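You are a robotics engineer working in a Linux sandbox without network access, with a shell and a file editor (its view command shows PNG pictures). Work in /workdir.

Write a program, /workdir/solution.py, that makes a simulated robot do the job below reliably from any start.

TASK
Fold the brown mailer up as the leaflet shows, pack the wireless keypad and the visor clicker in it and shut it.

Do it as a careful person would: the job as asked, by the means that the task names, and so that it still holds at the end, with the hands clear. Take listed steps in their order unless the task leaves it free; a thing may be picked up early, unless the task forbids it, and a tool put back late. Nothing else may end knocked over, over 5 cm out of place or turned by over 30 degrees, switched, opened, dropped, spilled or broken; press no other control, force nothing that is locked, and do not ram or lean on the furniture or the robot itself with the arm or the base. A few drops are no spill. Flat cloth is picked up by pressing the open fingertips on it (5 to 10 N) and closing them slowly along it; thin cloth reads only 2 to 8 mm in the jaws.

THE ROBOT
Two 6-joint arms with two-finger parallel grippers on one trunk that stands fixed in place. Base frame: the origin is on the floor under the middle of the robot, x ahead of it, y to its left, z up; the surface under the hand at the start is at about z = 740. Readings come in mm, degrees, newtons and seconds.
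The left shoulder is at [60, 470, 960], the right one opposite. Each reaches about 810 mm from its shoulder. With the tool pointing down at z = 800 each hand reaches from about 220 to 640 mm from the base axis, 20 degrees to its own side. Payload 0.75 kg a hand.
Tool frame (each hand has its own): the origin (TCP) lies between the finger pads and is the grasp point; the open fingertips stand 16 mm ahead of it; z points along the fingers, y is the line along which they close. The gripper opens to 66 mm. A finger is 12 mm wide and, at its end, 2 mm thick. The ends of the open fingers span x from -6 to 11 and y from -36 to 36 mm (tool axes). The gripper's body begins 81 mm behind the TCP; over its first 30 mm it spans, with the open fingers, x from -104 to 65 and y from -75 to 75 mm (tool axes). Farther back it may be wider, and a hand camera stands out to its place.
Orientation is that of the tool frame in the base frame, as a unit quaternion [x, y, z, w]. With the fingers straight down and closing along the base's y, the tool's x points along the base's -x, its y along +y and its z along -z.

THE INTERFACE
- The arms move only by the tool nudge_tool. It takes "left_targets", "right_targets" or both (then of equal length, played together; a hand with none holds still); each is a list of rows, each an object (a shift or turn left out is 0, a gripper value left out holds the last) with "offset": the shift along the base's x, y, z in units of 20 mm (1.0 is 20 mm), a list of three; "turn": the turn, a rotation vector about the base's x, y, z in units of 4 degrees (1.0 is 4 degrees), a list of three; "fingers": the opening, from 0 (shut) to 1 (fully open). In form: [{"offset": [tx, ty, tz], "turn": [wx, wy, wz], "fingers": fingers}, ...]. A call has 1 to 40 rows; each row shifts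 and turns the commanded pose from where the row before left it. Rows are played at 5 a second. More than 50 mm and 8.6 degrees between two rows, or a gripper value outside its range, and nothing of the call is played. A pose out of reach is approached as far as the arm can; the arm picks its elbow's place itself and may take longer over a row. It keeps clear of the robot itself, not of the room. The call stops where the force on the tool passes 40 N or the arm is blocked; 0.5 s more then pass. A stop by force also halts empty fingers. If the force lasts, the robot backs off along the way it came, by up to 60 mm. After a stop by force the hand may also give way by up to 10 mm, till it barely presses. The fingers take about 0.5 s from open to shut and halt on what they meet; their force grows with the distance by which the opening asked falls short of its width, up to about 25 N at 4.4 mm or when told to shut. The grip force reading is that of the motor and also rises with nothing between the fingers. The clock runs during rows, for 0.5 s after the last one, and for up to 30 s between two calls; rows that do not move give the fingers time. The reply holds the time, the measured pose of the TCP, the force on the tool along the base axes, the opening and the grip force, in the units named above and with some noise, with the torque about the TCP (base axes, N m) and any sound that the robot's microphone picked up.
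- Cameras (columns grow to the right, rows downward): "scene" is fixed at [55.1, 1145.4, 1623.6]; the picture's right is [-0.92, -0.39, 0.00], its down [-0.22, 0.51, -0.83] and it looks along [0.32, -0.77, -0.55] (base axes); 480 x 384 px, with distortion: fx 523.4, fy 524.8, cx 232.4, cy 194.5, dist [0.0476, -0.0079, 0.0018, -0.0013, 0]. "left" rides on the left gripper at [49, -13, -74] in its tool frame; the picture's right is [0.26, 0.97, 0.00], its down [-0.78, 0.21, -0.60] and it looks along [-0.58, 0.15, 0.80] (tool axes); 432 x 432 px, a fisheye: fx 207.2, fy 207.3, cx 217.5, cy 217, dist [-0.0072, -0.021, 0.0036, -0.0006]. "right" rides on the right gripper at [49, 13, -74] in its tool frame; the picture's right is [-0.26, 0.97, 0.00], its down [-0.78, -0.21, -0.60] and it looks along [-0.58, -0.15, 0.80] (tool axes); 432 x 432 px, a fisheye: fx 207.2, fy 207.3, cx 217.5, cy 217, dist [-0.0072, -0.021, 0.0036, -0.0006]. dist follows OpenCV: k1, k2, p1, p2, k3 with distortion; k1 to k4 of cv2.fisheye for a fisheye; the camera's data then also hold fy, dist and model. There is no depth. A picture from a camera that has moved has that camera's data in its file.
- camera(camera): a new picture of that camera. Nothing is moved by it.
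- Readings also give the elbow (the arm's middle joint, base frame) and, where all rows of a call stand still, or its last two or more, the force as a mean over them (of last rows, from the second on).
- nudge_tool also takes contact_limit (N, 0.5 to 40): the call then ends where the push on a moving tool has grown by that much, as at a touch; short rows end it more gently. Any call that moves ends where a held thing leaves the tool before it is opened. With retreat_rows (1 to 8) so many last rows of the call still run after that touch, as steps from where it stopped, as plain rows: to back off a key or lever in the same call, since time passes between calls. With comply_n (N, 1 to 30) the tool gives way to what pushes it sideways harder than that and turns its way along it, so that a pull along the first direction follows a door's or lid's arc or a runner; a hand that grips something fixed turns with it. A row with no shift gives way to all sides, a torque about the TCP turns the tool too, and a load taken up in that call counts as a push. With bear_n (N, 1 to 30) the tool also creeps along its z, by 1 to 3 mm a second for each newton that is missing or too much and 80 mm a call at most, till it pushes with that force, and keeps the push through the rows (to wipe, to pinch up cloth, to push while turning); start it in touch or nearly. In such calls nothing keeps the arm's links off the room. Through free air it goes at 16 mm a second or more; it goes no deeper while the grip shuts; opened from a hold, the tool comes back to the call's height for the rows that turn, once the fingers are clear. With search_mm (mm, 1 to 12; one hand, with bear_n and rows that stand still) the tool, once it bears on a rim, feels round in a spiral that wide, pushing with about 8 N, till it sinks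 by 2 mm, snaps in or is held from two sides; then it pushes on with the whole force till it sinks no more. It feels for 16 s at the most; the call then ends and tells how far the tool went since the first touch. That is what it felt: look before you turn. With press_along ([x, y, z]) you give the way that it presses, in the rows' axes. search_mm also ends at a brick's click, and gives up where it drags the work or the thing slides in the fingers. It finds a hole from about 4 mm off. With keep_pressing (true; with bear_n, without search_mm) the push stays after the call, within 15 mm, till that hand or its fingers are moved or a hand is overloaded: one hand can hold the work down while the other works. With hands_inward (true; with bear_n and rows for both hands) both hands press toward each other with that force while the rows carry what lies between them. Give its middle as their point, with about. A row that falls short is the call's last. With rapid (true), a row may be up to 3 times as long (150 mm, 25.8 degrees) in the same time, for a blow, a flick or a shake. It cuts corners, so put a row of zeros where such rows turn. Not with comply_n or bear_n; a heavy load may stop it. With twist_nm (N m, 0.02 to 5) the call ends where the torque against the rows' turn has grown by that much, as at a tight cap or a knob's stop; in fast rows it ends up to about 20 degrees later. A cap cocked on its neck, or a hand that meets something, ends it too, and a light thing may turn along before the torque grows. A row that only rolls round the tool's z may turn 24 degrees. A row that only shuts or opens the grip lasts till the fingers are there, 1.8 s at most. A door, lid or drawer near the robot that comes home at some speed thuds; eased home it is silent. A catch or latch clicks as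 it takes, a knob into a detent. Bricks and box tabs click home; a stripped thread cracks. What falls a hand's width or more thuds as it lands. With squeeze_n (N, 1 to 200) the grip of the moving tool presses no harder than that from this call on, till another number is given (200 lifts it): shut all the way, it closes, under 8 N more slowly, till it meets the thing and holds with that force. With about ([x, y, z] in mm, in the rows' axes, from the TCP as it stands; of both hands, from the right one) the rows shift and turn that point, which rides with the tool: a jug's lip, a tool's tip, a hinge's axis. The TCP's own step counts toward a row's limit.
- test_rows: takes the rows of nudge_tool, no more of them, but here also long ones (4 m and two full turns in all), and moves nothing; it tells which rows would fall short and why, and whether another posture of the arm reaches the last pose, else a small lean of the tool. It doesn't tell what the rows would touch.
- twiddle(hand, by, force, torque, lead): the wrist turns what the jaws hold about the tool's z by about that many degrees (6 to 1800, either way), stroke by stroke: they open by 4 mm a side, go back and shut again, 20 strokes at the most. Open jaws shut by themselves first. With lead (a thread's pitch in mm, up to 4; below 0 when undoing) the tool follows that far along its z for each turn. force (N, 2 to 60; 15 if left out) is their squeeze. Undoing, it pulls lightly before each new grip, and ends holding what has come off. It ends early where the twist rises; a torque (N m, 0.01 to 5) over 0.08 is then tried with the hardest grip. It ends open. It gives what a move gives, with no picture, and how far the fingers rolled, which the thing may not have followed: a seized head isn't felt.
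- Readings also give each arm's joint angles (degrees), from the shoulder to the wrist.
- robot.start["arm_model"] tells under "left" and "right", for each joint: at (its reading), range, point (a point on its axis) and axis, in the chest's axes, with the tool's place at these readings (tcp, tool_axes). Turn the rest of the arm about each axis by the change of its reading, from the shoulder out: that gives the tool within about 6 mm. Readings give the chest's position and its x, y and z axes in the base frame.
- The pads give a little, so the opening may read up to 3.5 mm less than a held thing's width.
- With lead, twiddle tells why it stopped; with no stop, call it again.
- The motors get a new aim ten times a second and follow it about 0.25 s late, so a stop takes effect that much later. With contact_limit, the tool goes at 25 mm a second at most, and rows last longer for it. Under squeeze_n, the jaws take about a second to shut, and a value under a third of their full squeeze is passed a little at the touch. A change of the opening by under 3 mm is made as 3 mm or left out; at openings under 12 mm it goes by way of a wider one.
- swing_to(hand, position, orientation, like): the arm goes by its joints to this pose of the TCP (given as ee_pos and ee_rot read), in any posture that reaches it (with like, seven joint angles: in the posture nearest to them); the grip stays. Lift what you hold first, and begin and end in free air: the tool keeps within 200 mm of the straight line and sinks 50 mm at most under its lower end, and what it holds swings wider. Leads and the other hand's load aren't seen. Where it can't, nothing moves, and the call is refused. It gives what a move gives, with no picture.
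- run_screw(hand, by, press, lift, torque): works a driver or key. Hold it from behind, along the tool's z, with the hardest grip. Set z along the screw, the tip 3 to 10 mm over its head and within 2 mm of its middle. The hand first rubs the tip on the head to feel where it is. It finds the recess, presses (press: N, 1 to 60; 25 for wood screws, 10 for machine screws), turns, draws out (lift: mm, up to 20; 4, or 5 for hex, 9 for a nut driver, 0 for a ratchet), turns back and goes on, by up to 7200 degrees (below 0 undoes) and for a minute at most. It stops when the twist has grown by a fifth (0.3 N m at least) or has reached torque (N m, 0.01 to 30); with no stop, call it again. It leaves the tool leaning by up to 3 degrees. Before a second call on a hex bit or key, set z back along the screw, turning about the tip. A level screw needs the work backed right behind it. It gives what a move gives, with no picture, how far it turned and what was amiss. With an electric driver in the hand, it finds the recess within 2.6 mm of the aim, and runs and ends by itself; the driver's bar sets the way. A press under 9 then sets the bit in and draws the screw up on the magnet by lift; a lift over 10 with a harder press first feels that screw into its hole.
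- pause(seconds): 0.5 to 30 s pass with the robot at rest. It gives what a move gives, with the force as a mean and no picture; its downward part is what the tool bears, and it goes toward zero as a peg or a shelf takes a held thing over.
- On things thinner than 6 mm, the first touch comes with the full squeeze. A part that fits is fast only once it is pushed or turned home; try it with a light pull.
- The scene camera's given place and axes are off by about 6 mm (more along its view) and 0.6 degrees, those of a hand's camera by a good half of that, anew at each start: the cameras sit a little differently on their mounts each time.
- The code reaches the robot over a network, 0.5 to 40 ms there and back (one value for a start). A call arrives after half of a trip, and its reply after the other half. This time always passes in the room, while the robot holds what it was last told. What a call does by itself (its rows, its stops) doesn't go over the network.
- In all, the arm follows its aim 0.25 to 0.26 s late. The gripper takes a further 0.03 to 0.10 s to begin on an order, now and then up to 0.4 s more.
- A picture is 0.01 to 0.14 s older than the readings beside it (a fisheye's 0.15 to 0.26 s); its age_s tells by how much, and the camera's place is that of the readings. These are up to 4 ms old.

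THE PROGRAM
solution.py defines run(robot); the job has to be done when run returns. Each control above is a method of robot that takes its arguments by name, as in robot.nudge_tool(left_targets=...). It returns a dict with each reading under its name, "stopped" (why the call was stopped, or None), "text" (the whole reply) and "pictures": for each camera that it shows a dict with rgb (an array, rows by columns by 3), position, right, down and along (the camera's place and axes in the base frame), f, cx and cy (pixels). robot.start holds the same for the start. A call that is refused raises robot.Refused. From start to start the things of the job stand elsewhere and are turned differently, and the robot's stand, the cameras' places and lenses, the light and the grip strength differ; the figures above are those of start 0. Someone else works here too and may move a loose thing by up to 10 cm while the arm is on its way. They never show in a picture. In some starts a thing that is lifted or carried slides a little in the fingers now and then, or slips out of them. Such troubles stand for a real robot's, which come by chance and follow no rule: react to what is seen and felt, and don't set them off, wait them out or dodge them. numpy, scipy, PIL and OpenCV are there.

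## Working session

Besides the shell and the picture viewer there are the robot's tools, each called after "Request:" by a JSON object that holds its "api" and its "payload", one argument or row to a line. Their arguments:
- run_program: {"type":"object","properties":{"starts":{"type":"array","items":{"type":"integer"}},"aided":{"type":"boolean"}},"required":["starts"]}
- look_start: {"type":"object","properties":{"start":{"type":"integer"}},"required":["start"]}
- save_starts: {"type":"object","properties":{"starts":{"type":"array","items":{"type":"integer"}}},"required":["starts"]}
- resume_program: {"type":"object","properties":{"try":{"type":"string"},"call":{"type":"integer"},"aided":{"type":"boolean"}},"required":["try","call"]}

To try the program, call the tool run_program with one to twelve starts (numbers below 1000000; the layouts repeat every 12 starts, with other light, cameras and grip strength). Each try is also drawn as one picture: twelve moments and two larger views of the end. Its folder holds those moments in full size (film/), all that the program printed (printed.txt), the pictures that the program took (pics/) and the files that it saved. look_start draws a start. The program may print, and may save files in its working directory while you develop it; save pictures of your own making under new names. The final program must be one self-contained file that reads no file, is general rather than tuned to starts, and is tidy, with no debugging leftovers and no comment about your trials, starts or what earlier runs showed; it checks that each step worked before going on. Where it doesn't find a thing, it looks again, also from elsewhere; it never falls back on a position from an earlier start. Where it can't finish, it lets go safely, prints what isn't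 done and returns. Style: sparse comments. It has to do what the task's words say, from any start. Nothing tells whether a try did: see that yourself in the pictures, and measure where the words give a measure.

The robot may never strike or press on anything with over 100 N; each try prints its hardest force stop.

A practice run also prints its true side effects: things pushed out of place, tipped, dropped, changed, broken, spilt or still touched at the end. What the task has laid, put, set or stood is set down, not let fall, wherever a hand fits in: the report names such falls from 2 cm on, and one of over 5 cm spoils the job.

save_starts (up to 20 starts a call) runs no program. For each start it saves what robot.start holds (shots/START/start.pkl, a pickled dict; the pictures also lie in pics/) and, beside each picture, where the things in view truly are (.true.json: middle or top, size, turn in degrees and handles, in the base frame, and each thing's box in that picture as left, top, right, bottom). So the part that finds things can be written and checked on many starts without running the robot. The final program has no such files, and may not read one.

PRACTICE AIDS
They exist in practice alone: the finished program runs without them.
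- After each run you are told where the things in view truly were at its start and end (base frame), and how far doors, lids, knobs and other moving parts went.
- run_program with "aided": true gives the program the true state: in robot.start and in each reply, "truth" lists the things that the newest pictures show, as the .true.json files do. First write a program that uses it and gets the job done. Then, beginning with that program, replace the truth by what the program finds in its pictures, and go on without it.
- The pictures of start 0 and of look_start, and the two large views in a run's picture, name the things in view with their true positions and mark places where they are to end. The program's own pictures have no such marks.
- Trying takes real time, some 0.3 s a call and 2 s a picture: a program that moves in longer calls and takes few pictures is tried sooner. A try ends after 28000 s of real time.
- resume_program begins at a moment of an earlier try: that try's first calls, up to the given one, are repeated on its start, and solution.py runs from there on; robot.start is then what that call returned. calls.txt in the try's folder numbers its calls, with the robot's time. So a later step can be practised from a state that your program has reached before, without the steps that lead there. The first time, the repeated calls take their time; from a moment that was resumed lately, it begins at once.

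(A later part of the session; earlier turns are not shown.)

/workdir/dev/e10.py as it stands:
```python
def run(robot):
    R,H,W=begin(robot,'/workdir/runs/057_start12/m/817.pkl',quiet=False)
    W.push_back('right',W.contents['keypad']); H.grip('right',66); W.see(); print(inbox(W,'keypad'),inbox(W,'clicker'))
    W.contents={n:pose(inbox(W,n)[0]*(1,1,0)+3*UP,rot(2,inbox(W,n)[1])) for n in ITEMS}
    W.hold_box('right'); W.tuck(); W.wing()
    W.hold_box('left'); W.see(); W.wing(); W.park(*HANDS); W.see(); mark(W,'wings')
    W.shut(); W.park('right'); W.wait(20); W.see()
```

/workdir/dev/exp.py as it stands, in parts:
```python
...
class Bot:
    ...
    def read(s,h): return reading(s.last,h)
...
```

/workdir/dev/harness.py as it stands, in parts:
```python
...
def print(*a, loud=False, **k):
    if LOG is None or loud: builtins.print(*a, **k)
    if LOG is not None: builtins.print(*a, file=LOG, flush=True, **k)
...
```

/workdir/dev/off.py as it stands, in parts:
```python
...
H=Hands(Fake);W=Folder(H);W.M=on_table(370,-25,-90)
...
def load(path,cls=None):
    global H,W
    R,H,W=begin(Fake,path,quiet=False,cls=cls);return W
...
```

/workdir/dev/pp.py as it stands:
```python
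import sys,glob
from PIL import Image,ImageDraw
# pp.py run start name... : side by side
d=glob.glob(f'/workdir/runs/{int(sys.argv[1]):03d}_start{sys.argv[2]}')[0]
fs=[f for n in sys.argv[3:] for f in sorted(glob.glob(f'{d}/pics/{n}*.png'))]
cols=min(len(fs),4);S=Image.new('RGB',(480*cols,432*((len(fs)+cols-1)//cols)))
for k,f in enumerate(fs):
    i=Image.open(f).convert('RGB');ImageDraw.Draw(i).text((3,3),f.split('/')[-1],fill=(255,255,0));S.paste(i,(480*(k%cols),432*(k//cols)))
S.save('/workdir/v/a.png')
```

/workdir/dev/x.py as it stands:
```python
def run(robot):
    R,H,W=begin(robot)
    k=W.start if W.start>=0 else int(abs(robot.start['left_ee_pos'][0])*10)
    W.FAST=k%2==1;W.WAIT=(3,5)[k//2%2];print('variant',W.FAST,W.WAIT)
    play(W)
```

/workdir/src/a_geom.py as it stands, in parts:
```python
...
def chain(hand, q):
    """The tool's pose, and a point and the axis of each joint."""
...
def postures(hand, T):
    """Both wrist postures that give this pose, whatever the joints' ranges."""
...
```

View /workdir/runs/059_start12/film.png

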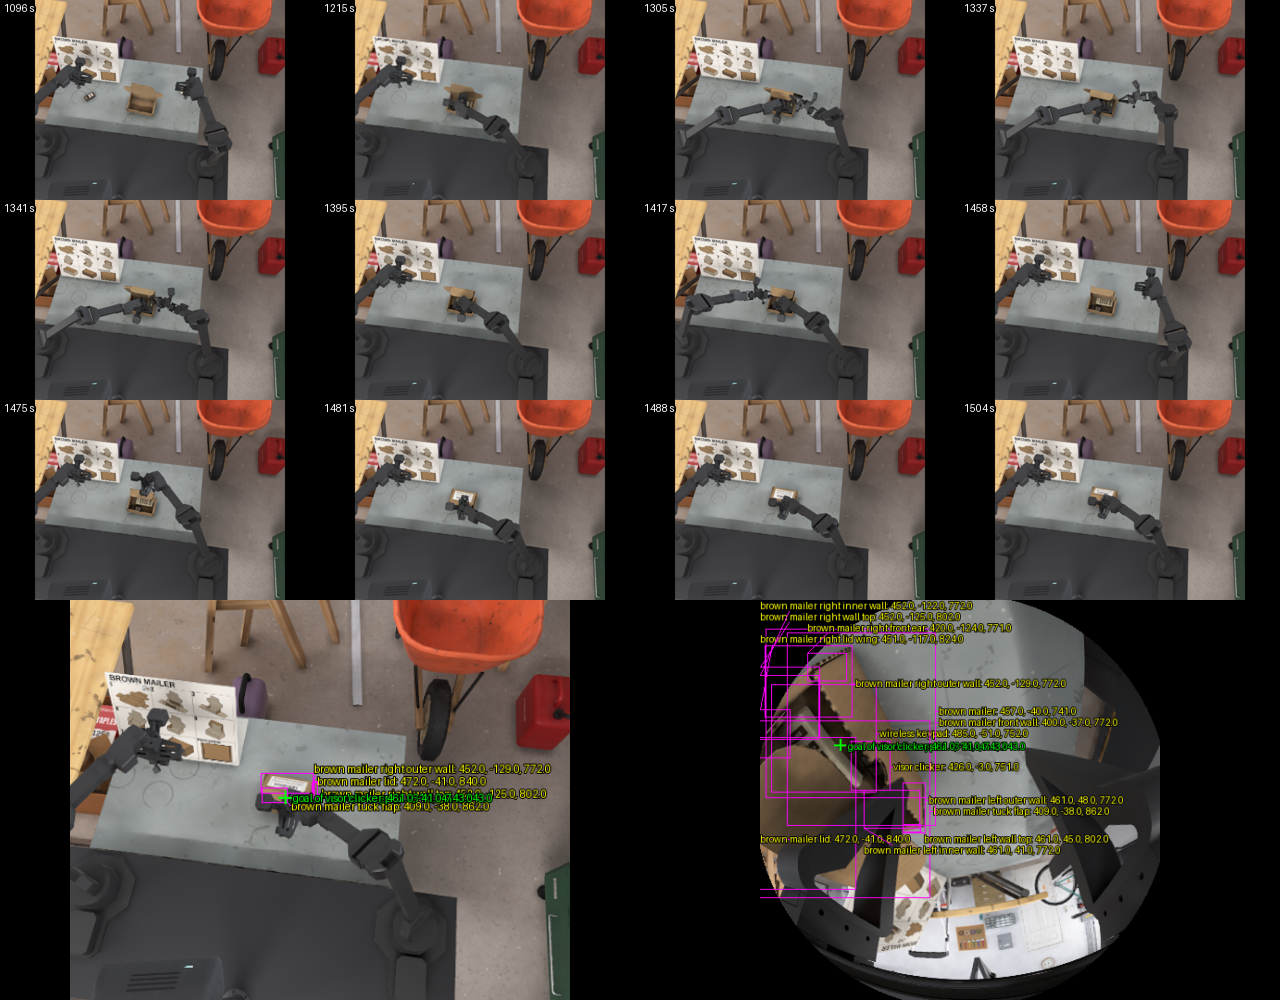

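```bash
cd /workdir && cat > dev/t12.py <<'E'
exec(open('/workdir/dev/off.py').read())
for n in (961,964,967,970,918):
  load(f'/workdir/runs/059_start12/m/{n}.pkl');a=H['right']
  qt=postures('right',a.told)[0];d=qt-a.angles
  T,pts,ax=chain('right',a.angles);J=np.cross(ax,T[:3,3]-pts)/1000
  print(n,'q',a.angles,'told-q',d,'F',a.force,'tau from F',J@-a.force,'lag',a.lag[:,:3].ravel(),a.lost)
E
python3 dev/t12.py | grep -v workdir; python3 dev/pp.py 59 12 $(ls runs/059_start12/pics | grep png | tail -19 | head -12 | sed 's/.png//')
```

```text
961 q [ 42.4  43.8  49.3  17.8  79.5 -44.2] told-q [ 0.5 -3.8  3.4 -0.4 -2.4  0.3] F [12.3 10.1  2.5] tau from F [ 1.4  1.9  4.1 -0.   3.2  0. ] lag [ 0.1 -1.3  0.5  0.3  1.   1.2] False
964 q [ 43.1  41.2  55.4  18.8  75.7 -45.3] told-q [ 0.5 -2.4  3.  -0.4 -2.2  0.5] F [9.6 7.2 4.7] tau from F [ 1.5  3.1  4.2 -0.1  2.5 -0. ] lag [ 0.1 -1.3  0.5  0.3  1.   1.2] False
967 q [ 50.9  28.1  80.7   5.9  48.8 -41.9] told-q [ 0.6 -0.7  2.3 -0.9 -2.1  1.7] F [3.8 2.2 9. ] tau from F [0.9 5.2 4.4 0.1 1.5 0. ] lag [ 0.1 -1.3  0.5  0.3  1.   1.2] False
970 q [ 60.3  27.9  97.5 -27.5  25.8 -13.9] told-q [ 0.6  0.1  1.8 -4.4 -1.   5.8] F [-0.6  2.2  5.4] tau from F [-0.9  3.1  2.4  0.1  0.8  0. ] lag [ 0.1 -1.3  0.5  0.3  1.   1.2] False
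918 q [  55.3   48.6   73.    -9.2   59.6 -119. ] told-q [ 0.1  1.1  2.8 -0.  -2.3  1. ] F [ 0.7 -0.3 12.2] tau from F [ 0.4  6.3  3.1  0.4 -0.  -0. ] lag [-0.  -0.1  0.5  0.2  1.   1.2] False
```

View /workdir/v/a.png

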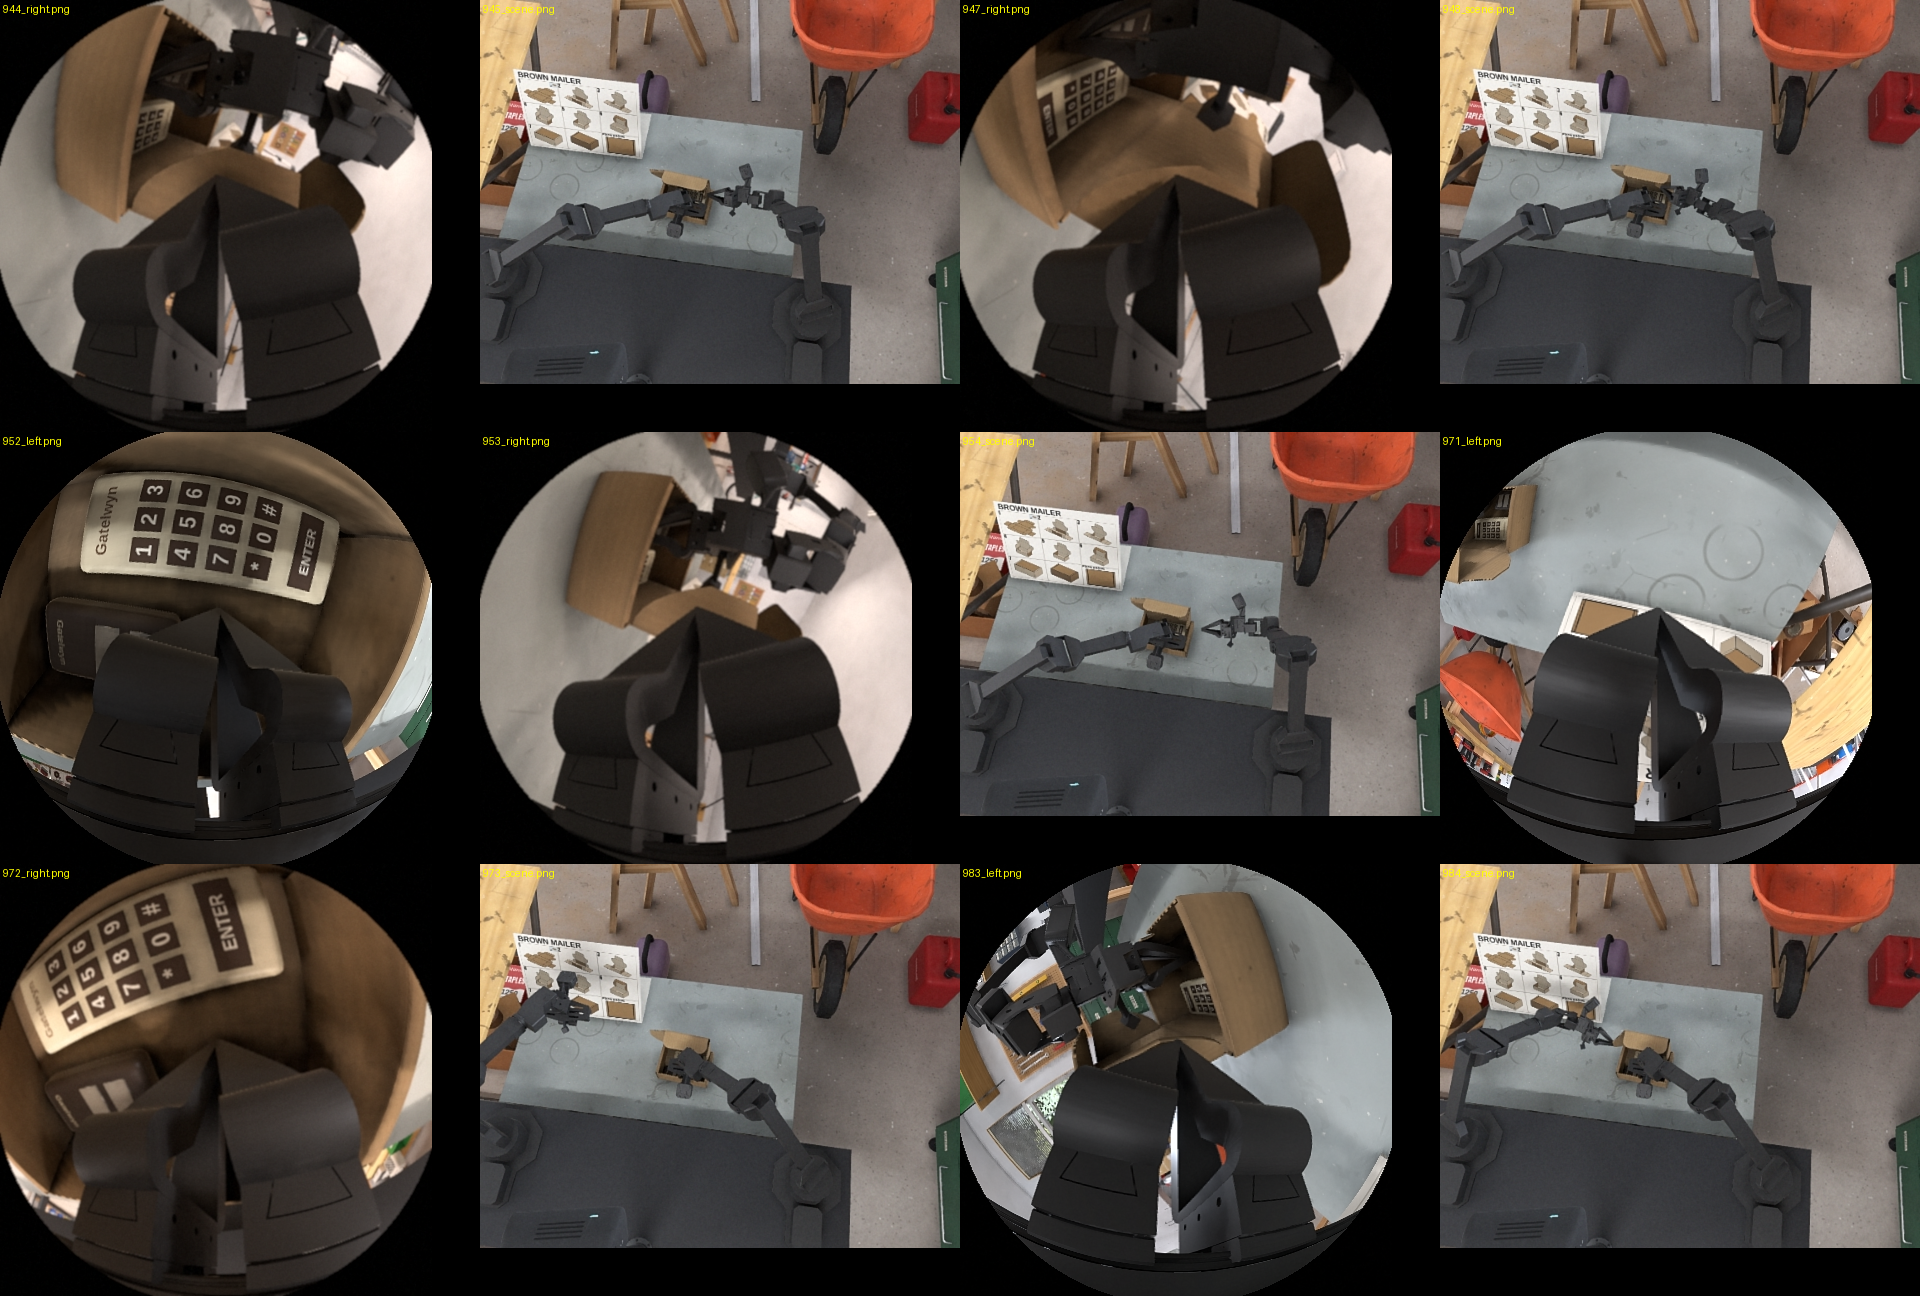

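```bash
cd /workdir; ls; wc -l src/*.py dev/harness.py dev/x.py dev/e10.py
```

```text
dev
pics
runs
shots
solution.py
src
start0
tools_truth.py
v
   193 src/a_geom.py
    82 src/b_model.py
    80 src/c_fit.py
   263 src/d_arms.py
    45 src/e_calib.py
    96 src/f_shape.py
    84 src/g_world.py
   234 src/h_touch.py
   135 src/i_find.py
   108 src/j_look.py
   250 src/k_move.py
   206 src/l_fold.py
    68 src/m_pack.py
   109 src/m_shut.py
    12 src/z_run.py
   118 dev/harness.py
     5 dev/x.py
     7 dev/e10.py
  2095 total
```

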